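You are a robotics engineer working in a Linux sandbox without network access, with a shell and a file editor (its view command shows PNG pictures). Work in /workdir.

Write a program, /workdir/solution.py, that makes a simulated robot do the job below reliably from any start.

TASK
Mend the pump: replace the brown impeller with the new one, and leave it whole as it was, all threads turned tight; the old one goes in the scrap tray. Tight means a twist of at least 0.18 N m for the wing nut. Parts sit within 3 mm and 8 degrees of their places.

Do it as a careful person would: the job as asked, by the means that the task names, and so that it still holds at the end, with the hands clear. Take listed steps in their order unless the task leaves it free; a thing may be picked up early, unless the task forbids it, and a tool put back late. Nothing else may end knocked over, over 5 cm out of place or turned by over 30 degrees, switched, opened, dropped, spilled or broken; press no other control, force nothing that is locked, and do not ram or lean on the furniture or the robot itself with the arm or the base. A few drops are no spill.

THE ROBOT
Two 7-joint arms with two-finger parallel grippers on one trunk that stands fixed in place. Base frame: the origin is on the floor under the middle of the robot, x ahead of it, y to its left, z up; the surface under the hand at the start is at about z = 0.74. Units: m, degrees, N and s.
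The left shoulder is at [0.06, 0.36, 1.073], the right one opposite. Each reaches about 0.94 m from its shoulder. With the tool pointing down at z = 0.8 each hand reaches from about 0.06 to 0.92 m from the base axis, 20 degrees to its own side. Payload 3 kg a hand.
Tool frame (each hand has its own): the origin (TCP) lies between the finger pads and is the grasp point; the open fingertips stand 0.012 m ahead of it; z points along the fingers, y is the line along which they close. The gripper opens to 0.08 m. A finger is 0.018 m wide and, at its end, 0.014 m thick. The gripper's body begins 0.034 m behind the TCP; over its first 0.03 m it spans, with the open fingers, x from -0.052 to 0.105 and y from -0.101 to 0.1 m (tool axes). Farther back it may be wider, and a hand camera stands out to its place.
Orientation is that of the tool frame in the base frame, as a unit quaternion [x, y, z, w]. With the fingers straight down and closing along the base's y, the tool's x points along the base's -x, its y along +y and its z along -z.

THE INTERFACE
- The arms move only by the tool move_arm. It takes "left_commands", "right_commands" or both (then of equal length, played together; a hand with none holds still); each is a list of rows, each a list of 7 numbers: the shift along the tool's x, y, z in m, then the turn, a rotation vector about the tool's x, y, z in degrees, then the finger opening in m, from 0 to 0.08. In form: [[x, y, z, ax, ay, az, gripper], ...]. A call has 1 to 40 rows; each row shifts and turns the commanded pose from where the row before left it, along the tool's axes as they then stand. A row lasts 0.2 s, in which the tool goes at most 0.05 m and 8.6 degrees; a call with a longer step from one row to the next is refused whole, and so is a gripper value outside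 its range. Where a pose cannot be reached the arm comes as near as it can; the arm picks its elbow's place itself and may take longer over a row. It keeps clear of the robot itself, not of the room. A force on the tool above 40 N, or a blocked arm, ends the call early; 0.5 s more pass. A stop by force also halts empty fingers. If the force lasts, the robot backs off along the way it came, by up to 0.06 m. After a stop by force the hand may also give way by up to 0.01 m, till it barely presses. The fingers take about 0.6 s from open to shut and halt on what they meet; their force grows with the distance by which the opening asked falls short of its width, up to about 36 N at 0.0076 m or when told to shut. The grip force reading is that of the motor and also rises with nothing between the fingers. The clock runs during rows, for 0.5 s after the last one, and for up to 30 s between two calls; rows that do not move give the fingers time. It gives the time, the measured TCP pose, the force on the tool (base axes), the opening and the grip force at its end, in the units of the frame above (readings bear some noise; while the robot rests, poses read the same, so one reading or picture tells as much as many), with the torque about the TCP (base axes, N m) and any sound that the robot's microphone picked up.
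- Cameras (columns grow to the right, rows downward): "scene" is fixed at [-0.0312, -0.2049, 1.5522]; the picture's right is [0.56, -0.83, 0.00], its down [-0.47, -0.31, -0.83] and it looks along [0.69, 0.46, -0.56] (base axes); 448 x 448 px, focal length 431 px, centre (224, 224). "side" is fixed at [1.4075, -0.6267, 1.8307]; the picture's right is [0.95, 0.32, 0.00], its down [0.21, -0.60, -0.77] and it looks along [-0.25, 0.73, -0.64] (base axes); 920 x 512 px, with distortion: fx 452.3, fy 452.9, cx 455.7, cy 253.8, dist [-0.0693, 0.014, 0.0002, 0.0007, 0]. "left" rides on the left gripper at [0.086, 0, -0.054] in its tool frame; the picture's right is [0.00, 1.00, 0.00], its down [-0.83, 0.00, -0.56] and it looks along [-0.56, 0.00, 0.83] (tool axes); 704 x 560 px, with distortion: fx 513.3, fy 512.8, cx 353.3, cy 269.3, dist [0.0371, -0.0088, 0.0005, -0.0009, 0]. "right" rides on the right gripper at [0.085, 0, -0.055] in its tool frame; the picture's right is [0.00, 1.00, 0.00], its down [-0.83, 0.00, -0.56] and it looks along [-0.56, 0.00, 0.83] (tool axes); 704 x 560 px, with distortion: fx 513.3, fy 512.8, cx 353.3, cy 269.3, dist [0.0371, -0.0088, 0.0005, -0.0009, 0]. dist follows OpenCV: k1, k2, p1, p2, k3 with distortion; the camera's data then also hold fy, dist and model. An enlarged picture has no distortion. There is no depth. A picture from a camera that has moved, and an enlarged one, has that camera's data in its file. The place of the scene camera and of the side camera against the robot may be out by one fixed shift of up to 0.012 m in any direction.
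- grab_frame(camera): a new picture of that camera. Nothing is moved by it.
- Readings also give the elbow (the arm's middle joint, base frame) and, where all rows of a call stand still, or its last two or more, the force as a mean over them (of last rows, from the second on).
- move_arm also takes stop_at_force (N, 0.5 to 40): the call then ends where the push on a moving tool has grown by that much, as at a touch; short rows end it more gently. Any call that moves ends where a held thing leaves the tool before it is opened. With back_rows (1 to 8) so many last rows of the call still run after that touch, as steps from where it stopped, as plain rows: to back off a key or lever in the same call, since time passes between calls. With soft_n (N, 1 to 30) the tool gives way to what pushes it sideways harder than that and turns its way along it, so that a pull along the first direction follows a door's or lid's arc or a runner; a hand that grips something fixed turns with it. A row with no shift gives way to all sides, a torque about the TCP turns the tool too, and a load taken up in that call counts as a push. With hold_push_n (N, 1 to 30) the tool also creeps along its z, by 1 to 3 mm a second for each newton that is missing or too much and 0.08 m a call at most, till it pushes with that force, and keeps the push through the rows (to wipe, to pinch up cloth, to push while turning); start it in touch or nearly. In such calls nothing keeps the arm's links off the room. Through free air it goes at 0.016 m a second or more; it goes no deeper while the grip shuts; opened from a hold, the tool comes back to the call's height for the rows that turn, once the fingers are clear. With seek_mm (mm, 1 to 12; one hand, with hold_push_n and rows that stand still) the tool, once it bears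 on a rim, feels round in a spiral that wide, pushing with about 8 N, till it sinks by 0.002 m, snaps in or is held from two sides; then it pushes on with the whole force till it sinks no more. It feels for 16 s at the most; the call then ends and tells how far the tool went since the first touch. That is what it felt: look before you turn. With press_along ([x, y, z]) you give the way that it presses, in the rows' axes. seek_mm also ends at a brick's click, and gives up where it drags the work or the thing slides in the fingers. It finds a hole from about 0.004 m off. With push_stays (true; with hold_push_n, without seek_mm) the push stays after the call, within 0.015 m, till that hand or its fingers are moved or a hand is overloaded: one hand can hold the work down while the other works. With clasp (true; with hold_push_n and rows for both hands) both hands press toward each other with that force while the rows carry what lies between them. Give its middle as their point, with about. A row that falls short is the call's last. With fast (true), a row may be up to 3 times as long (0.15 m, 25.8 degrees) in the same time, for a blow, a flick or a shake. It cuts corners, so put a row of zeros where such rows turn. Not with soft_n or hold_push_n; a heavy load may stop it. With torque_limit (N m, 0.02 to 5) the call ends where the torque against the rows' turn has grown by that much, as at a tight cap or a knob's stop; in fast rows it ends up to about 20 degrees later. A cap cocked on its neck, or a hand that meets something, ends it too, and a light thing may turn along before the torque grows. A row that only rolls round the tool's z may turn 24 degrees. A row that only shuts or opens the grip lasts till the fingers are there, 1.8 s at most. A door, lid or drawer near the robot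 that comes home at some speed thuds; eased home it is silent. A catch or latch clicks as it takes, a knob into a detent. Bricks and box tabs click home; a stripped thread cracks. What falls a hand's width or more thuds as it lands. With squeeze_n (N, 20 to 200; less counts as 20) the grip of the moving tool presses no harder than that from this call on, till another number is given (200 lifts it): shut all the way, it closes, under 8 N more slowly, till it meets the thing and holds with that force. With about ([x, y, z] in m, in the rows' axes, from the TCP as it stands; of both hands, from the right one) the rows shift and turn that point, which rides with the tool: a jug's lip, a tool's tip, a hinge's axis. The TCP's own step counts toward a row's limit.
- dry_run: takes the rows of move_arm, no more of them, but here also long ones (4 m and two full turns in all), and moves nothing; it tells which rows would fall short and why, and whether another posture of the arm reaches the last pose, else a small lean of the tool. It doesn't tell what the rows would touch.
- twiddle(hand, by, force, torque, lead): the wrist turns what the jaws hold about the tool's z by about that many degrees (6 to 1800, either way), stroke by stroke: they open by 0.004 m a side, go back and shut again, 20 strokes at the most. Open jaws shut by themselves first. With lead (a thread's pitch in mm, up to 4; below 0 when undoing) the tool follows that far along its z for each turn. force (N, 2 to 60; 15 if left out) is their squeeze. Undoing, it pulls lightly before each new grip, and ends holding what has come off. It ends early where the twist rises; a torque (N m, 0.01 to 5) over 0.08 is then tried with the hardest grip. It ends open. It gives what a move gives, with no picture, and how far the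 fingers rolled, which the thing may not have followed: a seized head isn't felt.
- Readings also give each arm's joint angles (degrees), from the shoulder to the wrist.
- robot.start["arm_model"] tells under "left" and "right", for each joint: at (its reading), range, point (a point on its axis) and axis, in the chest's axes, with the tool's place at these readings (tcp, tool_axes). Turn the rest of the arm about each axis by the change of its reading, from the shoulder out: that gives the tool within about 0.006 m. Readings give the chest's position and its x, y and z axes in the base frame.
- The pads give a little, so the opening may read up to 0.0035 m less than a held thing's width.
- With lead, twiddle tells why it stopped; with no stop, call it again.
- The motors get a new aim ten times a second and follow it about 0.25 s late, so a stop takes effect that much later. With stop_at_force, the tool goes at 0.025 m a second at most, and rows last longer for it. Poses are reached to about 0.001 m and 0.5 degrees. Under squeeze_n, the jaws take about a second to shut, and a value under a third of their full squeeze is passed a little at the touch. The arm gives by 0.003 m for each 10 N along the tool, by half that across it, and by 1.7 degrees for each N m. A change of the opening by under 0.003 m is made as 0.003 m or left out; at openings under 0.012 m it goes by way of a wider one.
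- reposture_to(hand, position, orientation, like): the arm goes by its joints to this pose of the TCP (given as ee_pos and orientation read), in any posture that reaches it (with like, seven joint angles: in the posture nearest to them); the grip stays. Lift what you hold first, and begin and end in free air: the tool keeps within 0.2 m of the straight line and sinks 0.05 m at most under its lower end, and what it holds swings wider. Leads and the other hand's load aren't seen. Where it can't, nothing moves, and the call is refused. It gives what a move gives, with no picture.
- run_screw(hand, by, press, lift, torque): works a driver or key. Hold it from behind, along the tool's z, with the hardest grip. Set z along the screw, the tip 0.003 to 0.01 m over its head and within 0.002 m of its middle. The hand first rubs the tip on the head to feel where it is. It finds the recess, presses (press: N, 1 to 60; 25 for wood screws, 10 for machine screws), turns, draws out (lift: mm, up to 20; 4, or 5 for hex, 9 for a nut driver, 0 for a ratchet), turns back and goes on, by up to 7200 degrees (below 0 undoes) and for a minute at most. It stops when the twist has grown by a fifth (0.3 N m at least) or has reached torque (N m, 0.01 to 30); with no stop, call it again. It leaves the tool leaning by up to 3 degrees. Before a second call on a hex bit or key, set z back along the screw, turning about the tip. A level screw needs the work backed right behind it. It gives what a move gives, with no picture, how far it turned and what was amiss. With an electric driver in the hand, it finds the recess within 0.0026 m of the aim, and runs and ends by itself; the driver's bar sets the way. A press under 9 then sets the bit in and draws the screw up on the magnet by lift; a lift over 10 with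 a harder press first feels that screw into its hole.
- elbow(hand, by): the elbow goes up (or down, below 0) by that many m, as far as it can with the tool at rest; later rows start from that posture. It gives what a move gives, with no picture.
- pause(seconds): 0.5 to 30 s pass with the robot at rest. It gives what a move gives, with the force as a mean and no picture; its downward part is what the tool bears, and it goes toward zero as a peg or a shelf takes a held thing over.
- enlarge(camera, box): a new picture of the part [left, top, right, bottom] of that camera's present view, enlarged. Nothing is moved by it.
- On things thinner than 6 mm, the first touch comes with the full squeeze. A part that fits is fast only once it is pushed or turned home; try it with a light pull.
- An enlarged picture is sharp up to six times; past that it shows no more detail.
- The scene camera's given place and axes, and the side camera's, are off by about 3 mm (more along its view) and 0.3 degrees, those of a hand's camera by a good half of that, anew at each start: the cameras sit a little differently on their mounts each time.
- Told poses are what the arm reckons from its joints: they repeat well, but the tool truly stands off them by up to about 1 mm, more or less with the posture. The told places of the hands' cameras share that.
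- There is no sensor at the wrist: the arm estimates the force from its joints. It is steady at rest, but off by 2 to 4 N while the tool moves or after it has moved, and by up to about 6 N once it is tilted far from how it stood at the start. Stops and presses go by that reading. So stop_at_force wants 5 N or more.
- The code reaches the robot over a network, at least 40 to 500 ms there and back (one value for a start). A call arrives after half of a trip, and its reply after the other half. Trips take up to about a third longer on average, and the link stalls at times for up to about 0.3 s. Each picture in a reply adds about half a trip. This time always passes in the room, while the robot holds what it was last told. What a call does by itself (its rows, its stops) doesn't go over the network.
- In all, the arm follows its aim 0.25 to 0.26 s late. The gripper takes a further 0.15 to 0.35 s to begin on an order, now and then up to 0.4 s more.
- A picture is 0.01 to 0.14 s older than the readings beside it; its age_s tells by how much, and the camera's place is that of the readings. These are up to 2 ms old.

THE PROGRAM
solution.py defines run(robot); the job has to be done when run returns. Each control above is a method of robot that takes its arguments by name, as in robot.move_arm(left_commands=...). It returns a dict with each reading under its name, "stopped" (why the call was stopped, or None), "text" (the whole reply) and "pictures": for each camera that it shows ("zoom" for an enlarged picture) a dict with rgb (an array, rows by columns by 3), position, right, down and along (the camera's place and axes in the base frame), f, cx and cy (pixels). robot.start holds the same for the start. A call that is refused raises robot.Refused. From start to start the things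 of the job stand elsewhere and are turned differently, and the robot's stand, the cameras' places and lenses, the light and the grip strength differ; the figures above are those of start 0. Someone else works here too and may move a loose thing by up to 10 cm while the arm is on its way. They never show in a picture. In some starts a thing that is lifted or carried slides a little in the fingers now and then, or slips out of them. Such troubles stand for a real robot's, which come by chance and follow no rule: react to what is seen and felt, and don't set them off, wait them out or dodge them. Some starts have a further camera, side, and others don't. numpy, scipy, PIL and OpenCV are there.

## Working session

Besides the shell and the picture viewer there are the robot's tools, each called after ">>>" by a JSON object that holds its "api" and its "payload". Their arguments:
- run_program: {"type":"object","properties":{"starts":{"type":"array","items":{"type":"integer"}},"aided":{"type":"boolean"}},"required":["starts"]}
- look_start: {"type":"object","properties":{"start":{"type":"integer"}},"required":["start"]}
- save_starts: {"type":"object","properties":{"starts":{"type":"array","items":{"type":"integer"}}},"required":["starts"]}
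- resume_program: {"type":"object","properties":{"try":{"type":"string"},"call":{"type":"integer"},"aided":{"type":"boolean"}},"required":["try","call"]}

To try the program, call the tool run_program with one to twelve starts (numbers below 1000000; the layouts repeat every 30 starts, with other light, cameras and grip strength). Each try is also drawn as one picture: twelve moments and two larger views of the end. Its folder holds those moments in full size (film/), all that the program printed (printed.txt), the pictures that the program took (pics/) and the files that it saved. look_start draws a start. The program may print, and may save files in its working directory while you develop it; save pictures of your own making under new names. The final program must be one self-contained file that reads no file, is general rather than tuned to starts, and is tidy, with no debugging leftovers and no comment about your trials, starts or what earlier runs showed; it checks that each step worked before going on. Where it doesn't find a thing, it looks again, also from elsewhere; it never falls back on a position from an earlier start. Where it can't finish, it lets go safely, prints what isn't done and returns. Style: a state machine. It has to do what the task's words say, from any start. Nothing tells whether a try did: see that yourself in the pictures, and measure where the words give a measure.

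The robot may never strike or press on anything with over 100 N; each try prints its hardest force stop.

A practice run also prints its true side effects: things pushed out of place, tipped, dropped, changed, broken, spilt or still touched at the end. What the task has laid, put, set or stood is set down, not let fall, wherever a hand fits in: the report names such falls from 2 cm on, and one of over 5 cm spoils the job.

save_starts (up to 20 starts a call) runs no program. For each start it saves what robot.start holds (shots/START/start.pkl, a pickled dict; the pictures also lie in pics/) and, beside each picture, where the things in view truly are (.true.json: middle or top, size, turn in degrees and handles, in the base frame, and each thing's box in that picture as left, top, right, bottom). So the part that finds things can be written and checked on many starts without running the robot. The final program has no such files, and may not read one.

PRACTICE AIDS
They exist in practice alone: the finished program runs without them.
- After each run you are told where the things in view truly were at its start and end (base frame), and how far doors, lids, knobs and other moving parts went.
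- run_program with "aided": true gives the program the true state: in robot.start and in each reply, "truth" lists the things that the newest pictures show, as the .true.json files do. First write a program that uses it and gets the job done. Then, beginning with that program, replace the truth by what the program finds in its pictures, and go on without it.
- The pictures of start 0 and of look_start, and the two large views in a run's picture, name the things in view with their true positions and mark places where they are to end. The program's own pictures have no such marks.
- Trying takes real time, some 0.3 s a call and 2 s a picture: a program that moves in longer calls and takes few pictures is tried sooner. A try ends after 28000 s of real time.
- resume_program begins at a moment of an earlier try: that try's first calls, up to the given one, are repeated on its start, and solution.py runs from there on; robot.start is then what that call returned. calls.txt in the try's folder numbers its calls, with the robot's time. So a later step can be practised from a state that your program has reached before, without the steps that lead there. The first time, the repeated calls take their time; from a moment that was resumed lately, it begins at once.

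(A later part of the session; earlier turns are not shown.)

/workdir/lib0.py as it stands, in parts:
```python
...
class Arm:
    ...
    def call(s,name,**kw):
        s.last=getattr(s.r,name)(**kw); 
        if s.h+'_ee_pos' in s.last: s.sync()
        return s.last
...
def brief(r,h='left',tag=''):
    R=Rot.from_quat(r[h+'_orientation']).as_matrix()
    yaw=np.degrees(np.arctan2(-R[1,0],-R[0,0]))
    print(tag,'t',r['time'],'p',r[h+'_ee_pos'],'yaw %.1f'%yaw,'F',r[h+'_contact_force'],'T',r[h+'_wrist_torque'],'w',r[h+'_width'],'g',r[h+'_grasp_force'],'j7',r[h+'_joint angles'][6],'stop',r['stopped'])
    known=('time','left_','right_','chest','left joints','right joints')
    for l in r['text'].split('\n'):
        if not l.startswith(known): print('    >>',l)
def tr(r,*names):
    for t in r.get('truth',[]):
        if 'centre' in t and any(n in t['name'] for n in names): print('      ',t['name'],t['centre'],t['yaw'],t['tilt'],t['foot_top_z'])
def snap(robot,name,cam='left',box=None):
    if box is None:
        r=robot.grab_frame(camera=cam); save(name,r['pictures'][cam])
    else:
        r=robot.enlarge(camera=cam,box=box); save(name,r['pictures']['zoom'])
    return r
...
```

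```bash
cd /workdir; cat $(ls -d runs/* | tail -1)/printed.txt
```

```text
 t 7.6 p [0.5156, 0.1381, 0.9202] yaw -121.4 F [-1.2, 0.7, 0.8] T [-0.21, -0.23, -0.03] w 0.0157 g 0.0 j7 -93.0 stop None
 t 8.6 p [0.5146, 0.1373, 0.8598] yaw -120.9 F [0.6, 0.1, 1.0] T [0.04, -0.08, 0.06] w 0.0157 g 0.0 j7 -87.6 stop None
 t 10.4 p [0.5149, 0.1374, 0.8311] yaw -120.9 F [-0.6, 2.5, 1.1] T [-0.03, -0.15, 0.09] w 0.0157 g 0.0 j7 -85.4 stop None
 t 12.4 p [0.5149, 0.1374, 0.8312] yaw -120.9 F [0.5, 2.4, 0.9] T [0.08, -0.23, 0.11] w 0.0025 g 36.2 j7 -85.5 stop None
       drain pump motor [0.566, 0.159, 0.784] -121.0 0 [0.75, 0.819]
       wing nut [0.609, 0.133, 0.817] -121.0 0 [0.807, 0.828]
       wing nut [0.562, 0.215, 0.817] -121.0 0 [0.807, 0.828]
       wing nut [0.514, 0.137, 0.817] -121.0 0 [0.807, 0.828]
 t 13.8 p [0.5144, 0.1375, 0.8313] yaw -90.6 F [-3.0, 0.6, 2.1] T [0.27, -0.22, -0.07] w 0.0025 g 36.1 j7 -58.1 stop None
 t 15.0 p [0.514, 0.1375, 0.8315] yaw -60.8 F [-2.8, 1.5, 0.6] T [-0.07, 0.04, -0.09] w 0.0025 g 35.9 j7 -31.0 stop None
 t 16.2 p [0.5136, 0.1372, 0.8315] yaw -30.9 F [-4.1, 2.1, 1.6] T [0.0, -0.2, 0.03] w 0.0025 g 36.1 j7 -3.6 stop None
 t 17.4 p [0.5135, 0.1368, 0.8314] yaw -0.8 F [-8.5, 2.2, 4.0] T [-0.19, -0.32, 0.01] w 0.0025 g 36.1 j7 24.1 stop None
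 t 18.6 p [0.5136, 0.1363, 0.8315] yaw 29.1 F [-5.9, 0.8, 5.2] T [-0.36, -0.23, -0.03] w 0.0025 g 36.3 j7 51.7 stop None
 t 19.7 p [0.5141, 0.1358, 0.8317] yaw 59.0 F [-6.8, 0.2, 2.2] T [-0.14, -0.26, -0.16] w 0.0025 g 35.1 j7 79.0 stop None
       drain pump motor [0.566, 0.159, 0.784] -121.0 0 [0.75, 0.819]
       wing nut [0.609, 0.133, 0.817] -121.0 0 [0.807, 0.828]
       wing nut [0.562, 0.215, 0.817] -121.0 0 [0.807, 0.828]
       wing nut [0.515, 0.137, 0.818] 59.0 0 [0.807, 0.828]
 t 27.1 p [0.5153, 0.1367, 0.8315] yaw -121.0 F [-2.5, 0.0, 1.1] T [-0.05, -0.27, 0.1] w 0.0165 g 0.0 j7 -86.7 stop None
 t 28.9 p [0.5148, 0.1371, 0.8314] yaw -120.9 F [-4.1, 1.0, 1.0] T [-0.01, -0.17, 0.08] w 0.0027 g 36.0 j7 -86.6 stop None
 t 31.3 p [0.5143, 0.136, 0.8318] yaw 59.2 F [-4.3, 0.3, 1.2] T [-0.14, -0.06, -0.06] w 0.0027 g 35.8 j7 76.9 stop None
       drain pump motor [0.566, 0.159, 0.784] -121.0 0 [0.75, 0.819]
       wing nut [0.609, 0.133, 0.817] -121.0 0 [0.807, 0.828]
       wing nut [0.562, 0.215, 0.817] -121.0 0 [0.807, 0.828]
       wing nut [0.515, 0.136, 0.818] -121.0 0 [0.808, 0.829]
 t 38.8 p [0.5151, 0.1377, 0.8317] yaw -121.1 F [-1.1, 2.3, -0.8] T [-0.24, -0.2, 0.04] w 0.0155 g 0.0 j7 -90.0 stop None
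 t 40.5 p [0.5149, 0.1375, 0.8316] yaw -121.1 F [-1.5, 2.5, -0.5] T [-0.22, -0.27, 0.0] w 0.0025 g 35.8 j7 -89.9 stop None
 t 42.9 p [0.514, 0.1356, 0.832] yaw 59.1 F [-6.5, 0.5, 0.1] T [-0.07, -0.12, -0.29] w 0.0025 g 35.7 j7 74.3 stop None
       drain pump motor [0.566, 0.159, 0.784] -121.0 0 [0.75, 0.819]
       wing nut [0.609, 0.133, 0.817] -121.0 0 [0.807, 0.828]
       wing nut [0.562, 0.215, 0.817] -121.0 0 [0.807, 0.828]
       wing nut [0.515, 0.137, 0.819] 59.0 0 [0.808, 0.829]
 t 50.4 p [0.5151, 0.1368, 0.8331] yaw -120.7 F [-0.2, 0.9, -1.1] T [-0.05, -0.18, 0.0] w 0.0165 g 0.1 j7 -92.6 stop None
 t 52.0 p [0.5149, 0.1369, 0.8331] yaw -120.7 F [-0.7, 1.1, -1.1] T [-0.06, -0.2, -0.01] w 0.0027 g 35.9 j7 -92.6 stop None
 t 54.4 p [0.5143, 0.1367, 0.8335] yaw 59.7 F [-2.9, 0.2, 0.5] T [-0.02, 0.06, -0.11] w 0.0027 g 35.8 j7 72.4 stop None
       drain pump motor [0.566, 0.159, 0.784] -121.0 0 [0.75, 0.819]
       wing nut [0.609, 0.133, 0.817] -121.0 0 [0.807, 0.828]
       wing nut [0.562, 0.215, 0.817] -121.0 0 [0.807, 0.828]
       wing nut [0.515, 0.137, 0.819] -120.0 0 [0.809, 0.83]
 t 61.7 p [0.5149, 0.1368, 0.833] yaw -120.8 F [0.1, 2.3, -1.5] T [-0.26, -0.08, 0.04] w 0.0155 g 0.1 j7 -94.1 stop None
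 t 63.5 p [0.5149, 0.137, 0.8329] yaw -120.7 F [0.0, 2.6, -1.5] T [-0.18, 0.01, 0.05] w 0.0027 g 35.9 j7 -94.1 stop None
 t 65.8 p [0.5145, 0.1364, 0.8334] yaw 59.4 F [-5.3, -2.0, -0.1] T [-0.02, -0.44, -0.13] w 0.0027 g 36.1 j7 68.5 stop None
       drain pump motor [0.566, 0.159, 0.784] -121.0 0 [0.75, 0.819]
       wing nut [0.609, 0.133, 0.817] -121.0 0 [0.807, 0.828]
       wing nut [0.562, 0.215, 0.817] -121.0 0 [0.807, 0.828]
       wing nut [0.515, 0.137, 0.82] 59.0 0 [0.809, 0.83]
```

```bash
cd /workdir; cat > mont.py <<'EOF'
import sys,cv2,numpy as np,os
def mont(files,out,cols=2,w=700):
    ims=[]
    for f in files:
        im=cv2.imread(f) if isinstance(f,str) else f
        im=cv2.resize(im,(w,int(w*0.8)),interpolation=cv2.INTER_AREA) if abs(im.shape[0]/im.shape[1]-0.8)<0.03 else cv2.copyMakeBorder(s:=cv2.resize(im,None,fx=(k:=min(w/im.shape[1],int(w*0.8)/im.shape[0])),fy=k,interpolation=cv2.INTER_AREA)[:int(w*0.8),:w],0,int(w*0.8)-s.shape[0],0,w-s.shape[1],cv2.BORDER_CONSTANT)
        if isinstance(f,str): cv2.putText(im,os.path.basename(f)[:-4],(5,18),0,0.6,(0,255,255),1)
        ims.append(im)
    while len(ims)%cols: ims.append(np.zeros_like(ims[0]))
    cv2.imwrite(out,np.vstack([np.hstack(ims[i:i+cols]) for i in range(0,len(ims),cols)]))
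if __name__=='__main__':
    mont(sys.argv[3:],'/workdir/tmp/m.png',int(sys.argv[1]),int(sys.argv[2]))
EOF
cd runs/003_start0; python3 ../../mont.py 2 700 a.png b.png c.png e3.png; ls -l --time-style=full-iso . pics | head -40
```

```text
.:
total 4692
-rw-r--r-- 1 agent agent     284 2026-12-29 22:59:53.363088712 +0000 a.json
-rw-r--r-- 1 agent agent  465673 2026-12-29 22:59:53.358532597 +0000 a.png
-rw-r--r-- 1 agent agent     284 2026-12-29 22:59:55.254923141 +0000 b.json
-rw-r--r-- 1 agent agent  446085 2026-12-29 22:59:55.250532687 +0000 b.png
-rw-r--r-- 1 agent agent     283 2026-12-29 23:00:00.746532950 +0000 c.json
-rw-r--r-- 1 agent agent  446219 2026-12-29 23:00:00.742532950 +0000 c.png
-rw-r--r-- 1 agent agent     914 1970-01-01 00:00:00.000000000 +0000 calls.txt
-rw-r--r-- 1 agent agent     278 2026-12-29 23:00:28.473952171 +0000 d.json
-rw-r--r-- 1 agent agent  433914 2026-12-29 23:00:28.470534276 +0000 d.png
-rw-r--r-- 1 agent agent     277 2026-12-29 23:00:48.915196961 +0000 e0.json
-rw-r--r-- 1 agent agent  435109 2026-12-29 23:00:48.910535253 +0000 e0.png
-rw-r--r-- 1 agent agent     277 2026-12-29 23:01:10.226873258 +0000 e1.json
-rw-r--r-- 1 agent agent  433823 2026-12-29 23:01:10.222536272 +0000 e1.png
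-rw-r--r-- 1 agent agent     278 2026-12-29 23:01:30.350525404 +0000 e2.json
-rw-r--r-- 1 agent agent  434757 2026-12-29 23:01:30.346537234 +0000 e2.png
-rw-r--r-- 1 agent agent     277 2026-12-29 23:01:49.760257097 +0000 e3.json
-rw-r--r-- 1 agent agent  434752 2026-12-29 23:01:49.754538161 +0000 e3.png
drwxr-xr-x 2 agent agent    4096 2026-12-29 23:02:31.242540145 +0000 film
-rw-r--r-- 1 agent agent 1202268 1970-01-01 00:00:00.000000000 +0000 film.png
drwxr-xr-x 2 agent agent    4096 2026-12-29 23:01:49.728842850 +0000 pics
-rw-r--r-- 1 agent agent    4187 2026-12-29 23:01:49.760257097 +0000 printed.txt
-rw-r--r-- 1 agent agent    3526 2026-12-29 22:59:46.686751573 +0000 solution.py

pics:
total 5620
-rw-r--r-- 1 agent agent    271 1970-01-01 00:00:00.000000000 +0000 000_left.json
-rw-r--r-- 1 agent agent 492922 1970-01-01 00:00:00.000000000 +0000 000_left.png
-rw-r--r-- 1 agent agent    276 1970-01-01 00:00:00.000000000 +0000 000_right.json
-rw-r--r-- 1 agent agent 413156 1970-01-01 00:00:00.000000000 +0000 000_right.png
-rw-r--r-- 1 agent agent    199 1970-01-01 00:00:00.000000000 +0000 000_scene.json
-rw-r--r-- 1 agent agent 326301 1970-01-01 00:00:00.000000000 +0000 000_scene.png
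-rw-r--r-- 1 agent agent    275 1970-01-01 00:00:00.000000000 +0000 000_side.json
-rw-r--r-- 1 agent agent 793758 1970-01-01 00:00:00.000000000 +0000 000_side.png
-rw-r--r-- 1 agent agent    282 1970-01-01 00:00:00.000000000 +0000 006_left.json
-rw-r--r-- 1 agent agent 475288 1970-01-01 00:00:00.000000000 +0000 006_left.png
-rw-r--r-- 1 agent agent    282 1970-01-01 00:00:00.000000000 +0000 008_left.json
-rw-r--r-- 1 agent agent 461765 1970-01-01 00:00:00.000000000 +0000 008_left.png
-rw-r--r-- 1 agent agent    281 1970-01-01 00:00:00.000000000 +0000 010_left.json
```

View /workdir/tmp/m.png

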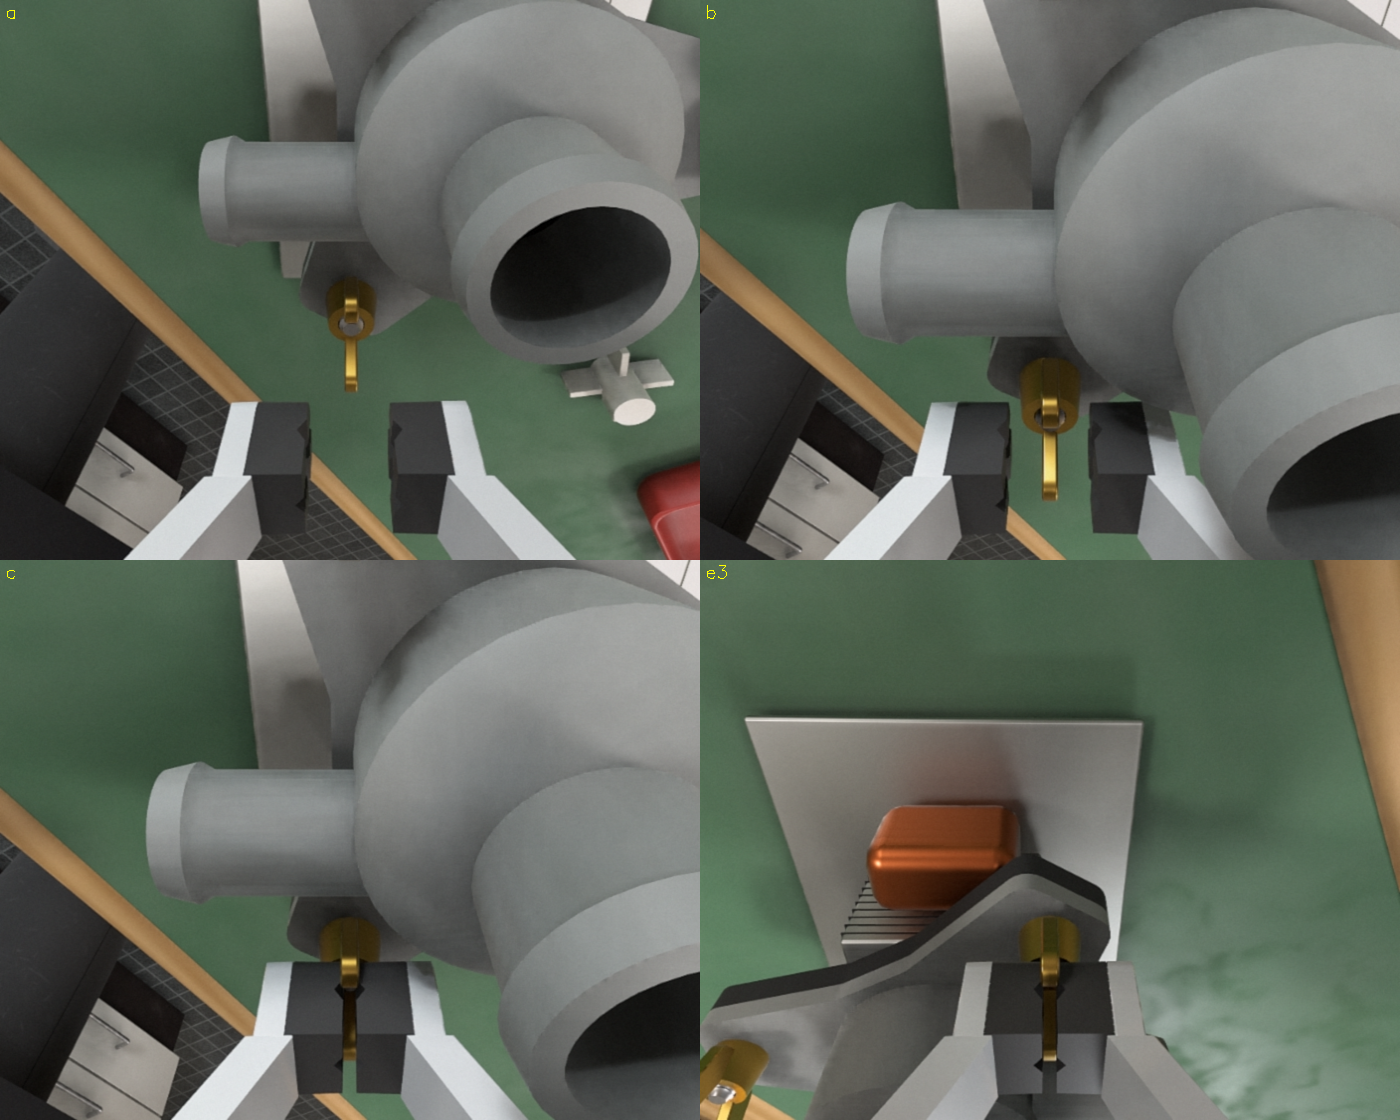

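```bash
cd /workdir; cat lib0.py > solution.py; cat >> solution.py <<'EOF'
def run(robot):
    L=Arm(robot,'left'); L.g=0
    for k in range(3):
        r=L.call('twiddle',hand='left',by=-720,force=30,lead=-1.0); brief(r)
        r=snap(robot,'e%d'%k); tr(r,'nut','motor')
        if r['left_width']<0.004: break
EOF
```

```text
(no output)
```

>>> {"api": "resume_program", "payload": {"try": "003_start0", "call": 48, "aided": true}}

```text
start 0: the program crashed; ended at 98 s after 2 calls; force stops 0; side effects: pump housing is still touched; picture: runs/004_start0/film.png
truly, at the start (base frame, m): drain pump motor middle [0.566, 0.159, 0.784], turned -121.0 degrees; impeller middle [0.572, 0.008, 0.762], turned 160.0 degrees; pump housing middle [0.566, 0.159, 0.832], turned -121.0 degrees; wing nut middle [0.609, 0.133, 0.817], turned -121.0 degrees; wing nut middle [0.562, 0.215, 0.817], turned -121.0 degrees; wing nut middle [0.515, 0.137, 0.817], turned -121.0 degrees; scrap tray top [0.612, -0.132, 0.754], turned -91.0 degrees; scrap tray middle [0.612, -0.132, 0.761], turned -91.0 degrees; green parts board middle [0.575, 0.159, 0.745], turned -91.0 degrees; drain pump leaflet middle [0.878, 0.205, 0.873], turned -90.0 degrees
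truly, at the end (base frame, m): drain pump motor middle [0.584, 0.168, 0.784], turned -135.0 degrees; impeller middle [0.572, 0.008, 0.762], turned 160.0 degrees; pump housing middle [0.583, 0.168, 0.832], turned -135.0 degrees; wing nut middle [0.62, 0.133, 0.817], turned -134.0 degrees; wing nut middle [0.593, 0.223, 0.817], turned -134.0 degrees; wing nut middle [0.528, 0.158, 0.82], turned 46.0 degrees; scrap tray top [0.612, -0.132, 0.754], turned -91.0 degrees; green parts board middle [0.575, 0.159, 0.745], turned -91.0 degrees; scrap tray middle [0.612, -0.132, 0.761], turned -91.0 degrees; drain pump leaflet middle [0.878, 0.205, 0.873], turned -90.0 degrees
 t 98.1 p [0.5145, 0.1374, 0.8483] yaw -71.0 F [-2.1, 3.5, 3.5] T [-0.1, -0.26, 0.03] w 0.0797 g 0.0 j7 -42.3 stop the force on the tool changed by as much as was asked; the commanded pose is now the measured one
    >> stopped: the force on the tool changed by as much as was asked; the commanded pose is now the measured one
    >> fingers rolled: -50.0
    >> strokes: 1
       drain pump motor [0.584, 0.168, 0.784] -135.0 0 [0.75, 0.819]
       wing nut [0.62, 0.133, 0.817] -134.0 0 [0.807, 0.828]
       wing nut [0.593, 0.223, 0.817] -134.0 0 [0.807, 0.828]
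       wing nut [0.528, 0.158, 0.82] 46.0 0 [0.809, 0.83]
Traceback (most recent call last):
  File "solution.py", line 61, in run
    if r['left_width']<0.004: break
       ~^^^^^^^^^^^^^^
KeyError: 'left_width'
```

```bash
cd /workdir; cat $(ls -d runs/* | tail -1)/printed.txt
```

```text
 t 98.1 p [0.5145, 0.1374, 0.8483] yaw -71.0 F [-2.1, 3.5, 3.5] T [-0.1, -0.26, 0.03] w 0.0797 g 0.0 j7 -42.3 stop the force on the tool changed by as much as was asked; the commanded pose is now the measured one
    >> stopped: the force on the tool changed by as much as was asked; the commanded pose is now the measured one
    >> fingers rolled: -50.0
    >> strokes: 1
       drain pump motor [0.584, 0.168, 0.784] -135.0 0 [0.75, 0.819]
       wing nut [0.62, 0.133, 0.817] -134.0 0 [0.807, 0.828]
       wing nut [0.593, 0.223, 0.817] -134.0 0 [0.807, 0.828]
       wing nut [0.528, 0.158, 0.82] 46.0 0 [0.809, 0.83]
Traceback (most recent call last):
  File "solution.py", line 61, in run
    if r['left_width']<0.004: break
       ~^^^^^^^^^^^^^^
KeyError: 'left_width'
```

```bash
cd /workdir; cat lib0.py > solution.py; cat >> solution.py <<'EOF'
def run(robot):
    import time
    L=Arm(robot,'left'); L.g=0
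    n=np.array([0.515,0.137])
    z=0.8335
    for k in range(20):
        t0=time.time()
        g=0.012
        dz=z-L.p[2]
        rows=[[0,0,0,0,0,0,g]]*2+[[0,0,-0.014-dz,0,0,0,g]]+[[0,0,0,0,0,22.5,g]]*8+[[0,0,0,0,0,0,g]]+[[0,0,0.014,0,0,0,g]]+[[0,0,0,0,0,0,g]]+[[0,0,0,0,0,0,0]]*3+[[0,0,-0.0005/8,0,0,-22.5,0]]*8
        r=L.call('move_arm',left_commands=rows); brief(r,tag=str(k+6))
        z+=0.0005
        r=L.call('move_arm',left_commands=[[0,0,-0.002,0,0,0,0]]); brief(r,tag='pull'); tr(r,'nut')
        nut=[t for t in r['truth'] if t['name']=='wing nut' and abs(t['centre'][0]-n[0])<0.01]
        print('real',time.time()-t0)
        if r['left_contact_force'][2]>-2.5: 
            snap(robot,'free%d'%k)
            r=L.call('move_arm',left_commands=[[0,0,-0.002,0,0,0,0]]); brief(r,tag='pull2')
            if r['left_contact_force'][2]>-2.5: break
    r=L.call('move_arm',left_commands=[[0,0,-0.005,0,0,0,0]]); brief(r,tag='pull2')
    r=snap(robot,'end'); tr(r,'nut','motor')
EOF
```

```text
(no output)
```

>>> {"api": "resume_program", "payload": {"try": "003_start0", "call": 48, "aided": true}}

```text
start 0: the program ran to its end; ended at 130 s after 20 calls; force stops 0; side effects: pump wing nut3 is still touched; picture: runs/005_start0/film.png
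truly, at the start (base frame, m): drain pump motor middle [0.566, 0.159, 0.784], turned -121.0 degrees; impeller middle [0.572, 0.008, 0.762], turned 160.0 degrees; pump housing middle [0.566, 0.159, 0.832], turned -121.0 degrees; wing nut middle [0.609, 0.133, 0.817], turned -121.0 degrees; wing nut middle [0.562, 0.215, 0.817], turned -121.0 degrees; wing nut middle [0.515, 0.137, 0.817], turned -121.0 degrees; scrap tray top [0.612, -0.132, 0.754], turned -91.0 degrees; scrap tray middle [0.612, -0.132, 0.761], turned -91.0 degrees; green parts board middle [0.575, 0.159, 0.745], turned -91.0 degrees; drain pump leaflet middle [0.878, 0.205, 0.873], turned -90.0 degrees
truly, at the end (base frame, m): drain pump motor middle [0.566, 0.159, 0.784], turned -121.0 degrees; impeller middle [0.572, 0.008, 0.762], turned 160.0 degrees; pump housing middle [0.566, 0.159, 0.832], turned -121.0 degrees; wing nut middle [0.609, 0.133, 0.817], turned -121.0 degrees; wing nut middle [0.562, 0.215, 0.817], turned -121.0 degrees; wing nut middle [0.515, 0.137, 0.833], turned 59.0 degrees; scrap tray top [0.612, -0.132, 0.754], turned -91.0 degrees; green parts board middle [0.575, 0.159, 0.745], turned -91.0 degrees; scrap tray middle [0.612, -0.132, 0.761], turned -91.0 degrees; drain pump leaflet middle [0.878, 0.205, 0.873], turned -90.0 degrees
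.0 0 [0.807, 0.828]
       wing nut [0.562, 0.215, 0.817] -121.0 0 [0.807, 0.828]
       wing nut [0.515, 0.137, 0.822] 59.0 0 [0.811, 0.832]
real 17.60175085067749
10 t 103.6 p [0.5147, 0.1368, 0.8382] yaw 59.3 F [-2.0, 3.9, 1.0] T [0.01, -0.17, 0.04] w 0.0022 g 36.4 j7 60.1 stop None
pull t 104.4 p [0.5146, 0.1369, 0.8382] yaw 59.0 F [0.9, 1.3, -5.5] T [-0.03, -0.18, 0.07] w 0.0022 g 35.7 j7 59.8 stop None
       wing nut [0.609, 0.133, 0.817] -121.0 0 [0.807, 0.828]
       wing nut [0.562, 0.215, 0.817] -121.0 0 [0.807, 0.828]
       wing nut [0.515, 0.137, 0.822] -121.0 0 [0.812, 0.833]
real 20.497251272201538
11 t 111.4 p [0.5145, 0.1363, 0.8389] yaw 59.3 F [-3.7, 1.0, -0.3] T [-0.16, -0.2, -0.06] w 0.0022 g 36.5 j7 58.3 stop None
pull t 112.2 p [0.5146, 0.1365, 0.8392] yaw 59.2 F [-2.0, 0.7, -5.8] T [-0.18, -0.15, -0.09] w 0.0022 g 36.4 j7 58.2 stop None
       wing nut [0.609, 0.133, 0.817] -121.0 0 [0.807, 0.828]
       wing nut [0.562, 0.215, 0.817] -121.0 0 [0.807, 0.828]
       wing nut [0.515, 0.137, 0.823] 59.0 0 [0.813, 0.833]
real 19.32515859603882
12 t 119.3 p [0.5147, 0.1369, 0.8387] yaw 59.2 F [-1.8, 3.9, -0.8] T [-0.24, 0.0, 0.05] w 0.0022 g 36.3 j7 57.2 stop None
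pull t 120.1 p [0.5147, 0.1369, 0.8387] yaw 59.1 F [1.1, 2.7, -6.9] T [-0.33, 0.01, 0.03] w 0.0022 g 36.9 j7 57.2 stop None
       wing nut [0.609, 0.133, 0.817] -121.0 0 [0.807, 0.828]
       wing nut [0.562, 0.215, 0.817] -121.0 0 [0.807, 0.828]
       wing nut [0.515, 0.137, 0.823] -121.0 0 [0.813, 0.834]
real 17.43217706680298
13 t 127.1 p [0.5152, 0.1373, 0.8402] yaw 59.3 F [-1.6, 0.8, -0.3] T [-0.05, -0.26, -0.05] w 0.0022 g 36.3 j7 55.8 stop None
pull t 127.9 p [0.5152, 0.1369, 0.8422] yaw 59.0 F [-2.0, 1.1, -0.1] T [-0.04, -0.41, -0.06] w 0.0022 g 36.2 j7 55.9 stop None
       wing nut [0.609, 0.133, 0.817] -121.0 0 [0.807, 0.828]
       wing nut [0.562, 0.215, 0.817] -121.0 0 [0.807, 0.828]
       wing nut [0.515, 0.137, 0.826] 59.0 1 [0.816, 0.837]
real 17.635910511016846
pull2 t 128.8 p [0.5152, 0.137, 0.8442] yaw 59.0 F [-2.4, 2.3, 0.9] T [-0.22, -0.43, 0.0] w 0.0022 g 35.5 j7 56.1 stop None
pull2 t 129.6 p [0.5153, 0.1369, 0.8493] yaw 59.0 F [-1.1, 1.0, -0.4] T [-0.04, -0.31, -0.02] w 0.0022 g 36.1 j7 56.7 stop None
       drain pump motor [0.566, 0.159, 0.784] -121.0 0 [0.75, 0.819]
       wing nut [0.609, 0.133, 0.817] -121.0 0 [0.807, 0.828]
       wing nut [0.562, 0.215, 0.817] -121.0 0 [0.807, 0.828]
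       wing nut [0.515, 0.136, 0.833] 59.0 1 [0.823, 0.844]
```

```bash
cd /workdir; cat $(ls -d runs/* | tail -1)/printed.txt | grep -v -E '0.609|0.562'
```

```text
6 t 72.5 p [0.5145, 0.1367, 0.8342] yaw 59.1 F [-2.8, 1.4, -1.2] T [0.19, -0.15, 0.0] w 0.0027 g 36.1 j7 66.4 stop None
pull t 73.2 p [0.515, 0.137, 0.8347] yaw 58.8 F [-2.6, -1.0, -4.3] T [0.05, -0.08, -0.11] w 0.0027 g 36.0 j7 66.0 stop None
       wing nut [0.515, 0.137, 0.821] -121.0 0 [0.811, 0.831]
real 17.76836133003235
7 t 80.5 p [0.5148, 0.1369, 0.8364] yaw 59.2 F [-1.3, 1.8, -0.5] T [-0.1, -0.27, -0.07] w 0.0022 g 36.0 j7 65.0 stop None
pull t 81.3 p [0.5147, 0.1371, 0.8365] yaw 59.0 F [-0.7, 1.4, -6.4] T [-0.11, -0.26, -0.06] w 0.0022 g 36.0 j7 64.9 stop None
       wing nut [0.515, 0.137, 0.821] 59.0 0 [0.81, 0.831]
real 21.84994339942932
8 t 88.3 p [0.5148, 0.1371, 0.8371] yaw 59.2 F [-3.7, 2.4, 1.3] T [0.04, -0.28, -0.15] w 0.0022 g 36.1 j7 63.3 stop None
pull t 89.1 p [0.515, 0.1367, 0.8373] yaw 58.9 F [-0.8, 0.5, -4.7] T [-0.04, -0.22, -0.17] w 0.0022 g 36.0 j7 63.1 stop None
       wing nut [0.515, 0.136, 0.821] -121.0 0 [0.811, 0.832]
real 19.564183950424194
9 t 95.9 p [0.5148, 0.1368, 0.8379] yaw 58.8 F [-1.6, 1.2, 0.9] T [0.03, -0.2, -0.09] w 0.0022 g 35.9 j7 60.9 stop None
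pull t 96.6 p [0.5147, 0.1368, 0.8379] yaw 58.8 F [0.1, 0.3, -5.0] T [0.01, -0.23, -0.12] w 0.0022 g 35.6 j7 61.0 stop None
       wing nut [0.515, 0.137, 0.822] 59.0 0 [0.811, 0.832]
real 17.60175085067749
10 t 103.6 p [0.5147, 0.1368, 0.8382] yaw 59.3 F [-2.0, 3.9, 1.0] T [0.01, -0.17, 0.04] w 0.0022 g 36.4 j7 60.1 stop None
pull t 104.4 p [0.5146, 0.1369, 0.8382] yaw 59.0 F [0.9, 1.3, -5.5] T [-0.03, -0.18, 0.07] w 0.0022 g 35.7 j7 59.8 stop None
       wing nut [0.515, 0.137, 0.822] -121.0 0 [0.812, 0.833]
real 20.497251272201538
11 t 111.4 p [0.5145, 0.1363, 0.8389] yaw 59.3 F [-3.7, 1.0, -0.3] T [-0.16, -0.2, -0.06] w 0.0022 g 36.5 j7 58.3 stop None
pull t 112.2 p [0.5146, 0.1365, 0.8392] yaw 59.2 F [-2.0, 0.7, -5.8] T [-0.18, -0.15, -0.09] w 0.0022 g 36.4 j7 58.2 stop None
       wing nut [0.515, 0.137, 0.823] 59.0 0 [0.813, 0.833]
real 19.32515859603882
12 t 119.3 p [0.5147, 0.1369, 0.8387] yaw 59.2 F [-1.8, 3.9, -0.8] T [-0.24, 0.0, 0.05] w 0.0022 g 36.3 j7 57.2 stop None
pull t 120.1 p [0.5147, 0.1369, 0.8387] yaw 59.1 F [1.1, 2.7, -6.9] T [-0.33, 0.01, 0.03] w 0.0022 g 36.9 j7 57.2 stop None
       wing nut [0.515, 0.137, 0.823] -121.0 0 [0.813, 0.834]
real 17.43217706680298
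13 t 127.1 p [0.5152, 0.1373, 0.8402] yaw 59.3 F [-1.6, 0.8, -0.3] T [-0.05, -0.26, -0.05] w 0.0022 g 36.3 j7 55.8 stop None
pull t 127.9 p [0.5152, 0.1369, 0.8422] yaw 59.0 F [-2.0, 1.1, -0.1] T [-0.04, -0.41, -0.06] w 0.0022 g 36.2 j7 55.9 stop None
       wing nut [0.515, 0.137, 0.826] 59.0 1 [0.816, 0.837]
real 17.635910511016846
pull2 t 128.8 p [0.5152, 0.137, 0.8442] yaw 59.0 F [-2.4, 2.3, 0.9] T [-0.22, -0.43, 0.0] w 0.0022 g 35.5 j7 56.1 stop None
pull2 t 129.6 p [0.5153, 0.1369, 0.8493] yaw 59.0 F [-1.1, 1.0, -0.4] T [-0.04, -0.31, -0.02] w 0.0022 g 36.1 j7 56.7 stop None
       drain pump motor [0.566, 0.159, 0.784] -121.0 0 [0.75, 0.819]
       wing nut [0.515, 0.136, 0.833] 59.0 1 [0.823, 0.844]
```

View /workdir/tmp/m.png

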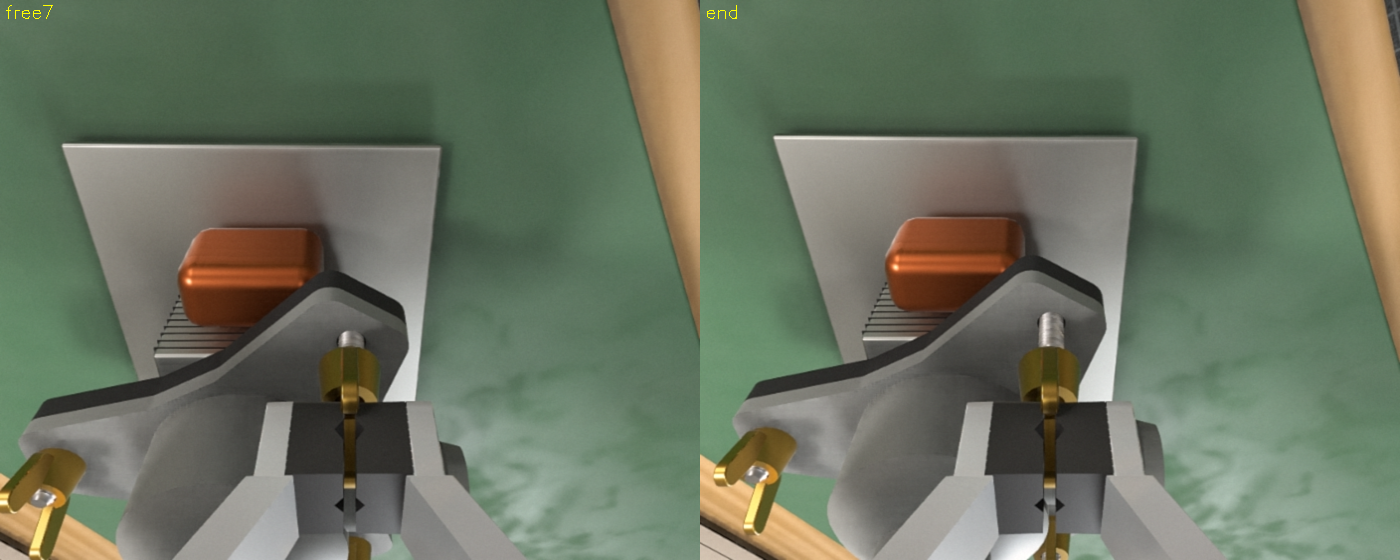

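```bash
cd /workdir; cat lib0.py > solution.py; cat >> solution.py <<'EOF'
def run(robot):
    import time
    L=Arm(robot,'left') if 'left_width' in robot.start else None
    L.g=0
    mv=lambda rows,**kw:L.call('move_arm',left_commands=rows,**kw)
    r=mv([[0.001,0,-0.003,0,0,0,0]]); brief(r,tag='off')
    r=mv([[0,0,0.003,0,0,0,0]]*6,stop_at_force=5); brief(r,tag='down'); tr(r,'nut')
    r=mv([[0,0,0,0,0,0,0]]*3); brief(r,tag='rest'); tr(r,'nut')
    r=snap(robot,'a')
    r=mv([[0,0,0.0001,0,0,22.5,0]]*8); brief(r,tag='turn'); tr(r,'nut')
    r=mv([[0,0,-0.003,0,0,0,0]]); brief(r,tag='pull'); tr(r,'nut')
    r=mv([[0,0,0.002,0,0,0,0]]); brief(r,tag='back'); tr(r,'nut')
    g=0.007
    r=mv([[0,0,0,0,0,0,g]]*4); brief(r,tag='open'); tr(r,'nut')
    a=12
    for k in range(10):
        t0=time.time()
        back=180+(a if k else 0)
        rows=[[0,0,-0.014,0,0,0,g]]+[[0,0,0,0,0,-back/8,g]]*8+[[0,0,0,0,0,0,g]]+[[0,0,0.0145,0,0,0,g]]+[[0,0,0,0,0,(180+a)/8,g]]*8
        r=mv(rows); brief(r,tag='slot%d'%k); tr(r,'nut'); print('real',time.time()-t0)
    for k in range(4):
        back=180+(a if k==0 else 0)
        rows=[[0,0,-0.014,0,0,0,g]]+[[0,0,0,0,0,-back/8,g]]*8+[[0,0,0,0,0,0,g]]+[[0,0,0.0145,0,0,0,g]]+[[0,0,0,0,0,0,0]]*4
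        r=mv(rows); brief(r,tag='grip%d'%k)
        r=mv([[0,0,0,0,0,6,0]]*30,torque_limit=0.25); brief(r,tag='tight%d'%k); tr(r,'nut','motor')
        if r['stopped']: break
        mv([[0,0,0,0,0,0,g]]*4)
    r=mv([[0,0,0,0,0,0,0]]*3); brief(r,tag='rest'); tr(r,'nut')
    for k in range(4):
        r=mv([[0,0,0,0,0,3,0]]+[[0,0,0,0,0,0,0]]*2); brief(r,tag='more'); tr(r,'nut','motor')
EOF
```

```text
(no output)
```

>>> {"api": "resume_program", "payload": {"try": "005_start0", "call": 67, "aided": true}}

```text
start 0: the program ran to its end; ended at 210 s after 28 calls; force stops 0; side effects: pump wing nut3 is still touched; picture: runs/006_start0/film.png
truly, at the start (base frame, m): drain pump motor middle [0.566, 0.159, 0.784], turned -121.0 degrees; impeller middle [0.572, 0.008, 0.762], turned 160.0 degrees; pump housing middle [0.566, 0.159, 0.832], turned -121.0 degrees; wing nut middle [0.609, 0.133, 0.817], turned -121.0 degrees; wing nut middle [0.562, 0.215, 0.817], turned -121.0 degrees; wing nut middle [0.515, 0.137, 0.817], turned -121.0 degrees; scrap tray top [0.612, -0.132, 0.754], turned -91.0 degrees; scrap tray middle [0.612, -0.132, 0.761], turned -91.0 degrees; green parts board middle [0.575, 0.159, 0.745], turned -91.0 degrees; drain pump leaflet middle [0.878, 0.205, 0.873], turned -90.0 degrees
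truly, at the end (base frame, m): drain pump motor middle [0.566, 0.158, 0.784], turned -121.0 degrees; impeller middle [0.572, 0.008, 0.762], turned 160.0 degrees; pump housing middle [0.565, 0.159, 0.832], turned -121.0 degrees; wing nut middle [0.609, 0.133, 0.817], turned -121.0 degrees; wing nut middle [0.561, 0.214, 0.817], turned -121.0 degrees; wing nut middle [0.514, 0.136, 0.817], turned 30.0 degrees; scrap tray top [0.612, -0.132, 0.754], turned -91.0 degrees; green parts board middle [0.575, 0.159, 0.745], turned -91.0 degrees; scrap tray middle [0.612, -0.132, 0.761], turned -91.0 degrees; drain pump leaflet middle [0.878, 0.205, 0.873], turned -90.0 degrees
.2 F [-1.7, 1.6, 1.3] T [-0.16, -0.22, 0.16] w 0.0022 g 35.9 j7 81.8 stop None
tight1 t 203.9 p [0.5145, 0.1357, 0.8337] yaw 39.5 F [-0.3, 1.3, -0.6] T [0.14, -0.22, -0.1] w 0.0022 g 36.3 j7 63.9 stop stopped in row 5 (left hand): the torque grew by the amount asked; the commanded pose is now the measured one
    >> stopped in row 5 (left hand): the torque grew by the amount asked; the commanded pose is now the measured one
       drain pump motor [0.566, 0.158, 0.784] -121.0 0 [0.75, 0.819]
       wing nut [0.609, 0.133, 0.817] -121.0 0 [0.807, 0.828]
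       wing nut [0.561, 0.214, 0.817] -121.0 0 [0.807, 0.828]
       wing nut [0.514, 0.136, 0.817] 39.0 0 [0.807, 0.828]
rest t 205.1 p [0.5145, 0.1357, 0.8337] yaw 39.6 F [-0.4, 1.3, -0.6] T [0.06, -0.14, -0.07] w 0.0022 g 36.0 j7 63.9 stop None
       wing nut [0.609, 0.133, 0.817] -121.0 0 [0.807, 0.828]
       wing nut [0.561, 0.214, 0.817] -121.0 0 [0.807, 0.828]
       wing nut [0.514, 0.136, 0.817] 39.0 0 [0.807, 0.828]
more t 206.3 p [0.5145, 0.1358, 0.8337] yaw 37.4 F [-2.6, -0.5, 0.0] T [0.33, -0.54, 0.5] w 0.0024 g 36.1 j7 61.8 stop None
       drain pump motor [0.566, 0.158, 0.784] -121.0 0 [0.75, 0.819]
       wing nut [0.609, 0.133, 0.817] -121.0 0 [0.807, 0.828]
       wing nut [0.561, 0.214, 0.817] -121.0 0 [0.807, 0.828]
       wing nut [0.514, 0.136, 0.817] 38.0 0 [0.807, 0.828]
more t 207.5 p [0.5145, 0.1358, 0.8337] yaw 34.6 F [-1.4, 0.9, 1.8] T [0.29, -0.54, 0.56] w 0.0024 g 35.6 j7 59.1 stop None
       drain pump motor [0.566, 0.158, 0.784] -121.0 0 [0.75, 0.819]
       wing nut [0.609, 0.133, 0.817] -121.0 0 [0.807, 0.828]
       wing nut [0.561, 0.214, 0.817] -121.0 0 [0.807, 0.828]
       wing nut [0.514, 0.136, 0.817] 36.0 0 [0.807, 0.828]
more t 208.7 p [0.5145, 0.1358, 0.8337] yaw 31.7 F [-0.7, -0.2, 0.4] T [0.19, -0.35, 0.46] w 0.0024 g 35.9 j7 56.6 stop None
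       drain pump motor [0.566, 0.158, 0.784] -121.0 0 [0.75, 0.819]
       wing nut [0.609, 0.133, 0.817] -121.0 0 [0.807, 0.828]
       wing nut [0.561, 0.214, 0.817] -121.0 0 [0.807, 0.828]
       wing nut [0.514, 0.136, 0.817] 33.0 0 [0.807, 0.828]
more t 209.8 p [0.5145, 0.1358, 0.8337] yaw 28.6 F [-0.5, 0.4, 1.2] T [0.13, -0.23, 0.49] w 0.0025 g 35.7 j7 53.8 stop None
       drain pump motor [0.566, 0.158, 0.784] -121.0 0 [0.75, 0.819]
       wing nut [0.609, 0.133, 0.817] -121.0 0 [0.807, 0.828]
       wing nut [0.561, 0.214, 0.817] -121.0 0 [0.807, 0.828]
       wing nut [0.514, 0.136, 0.817] 30.0 0 [0.807, 0.828]
```

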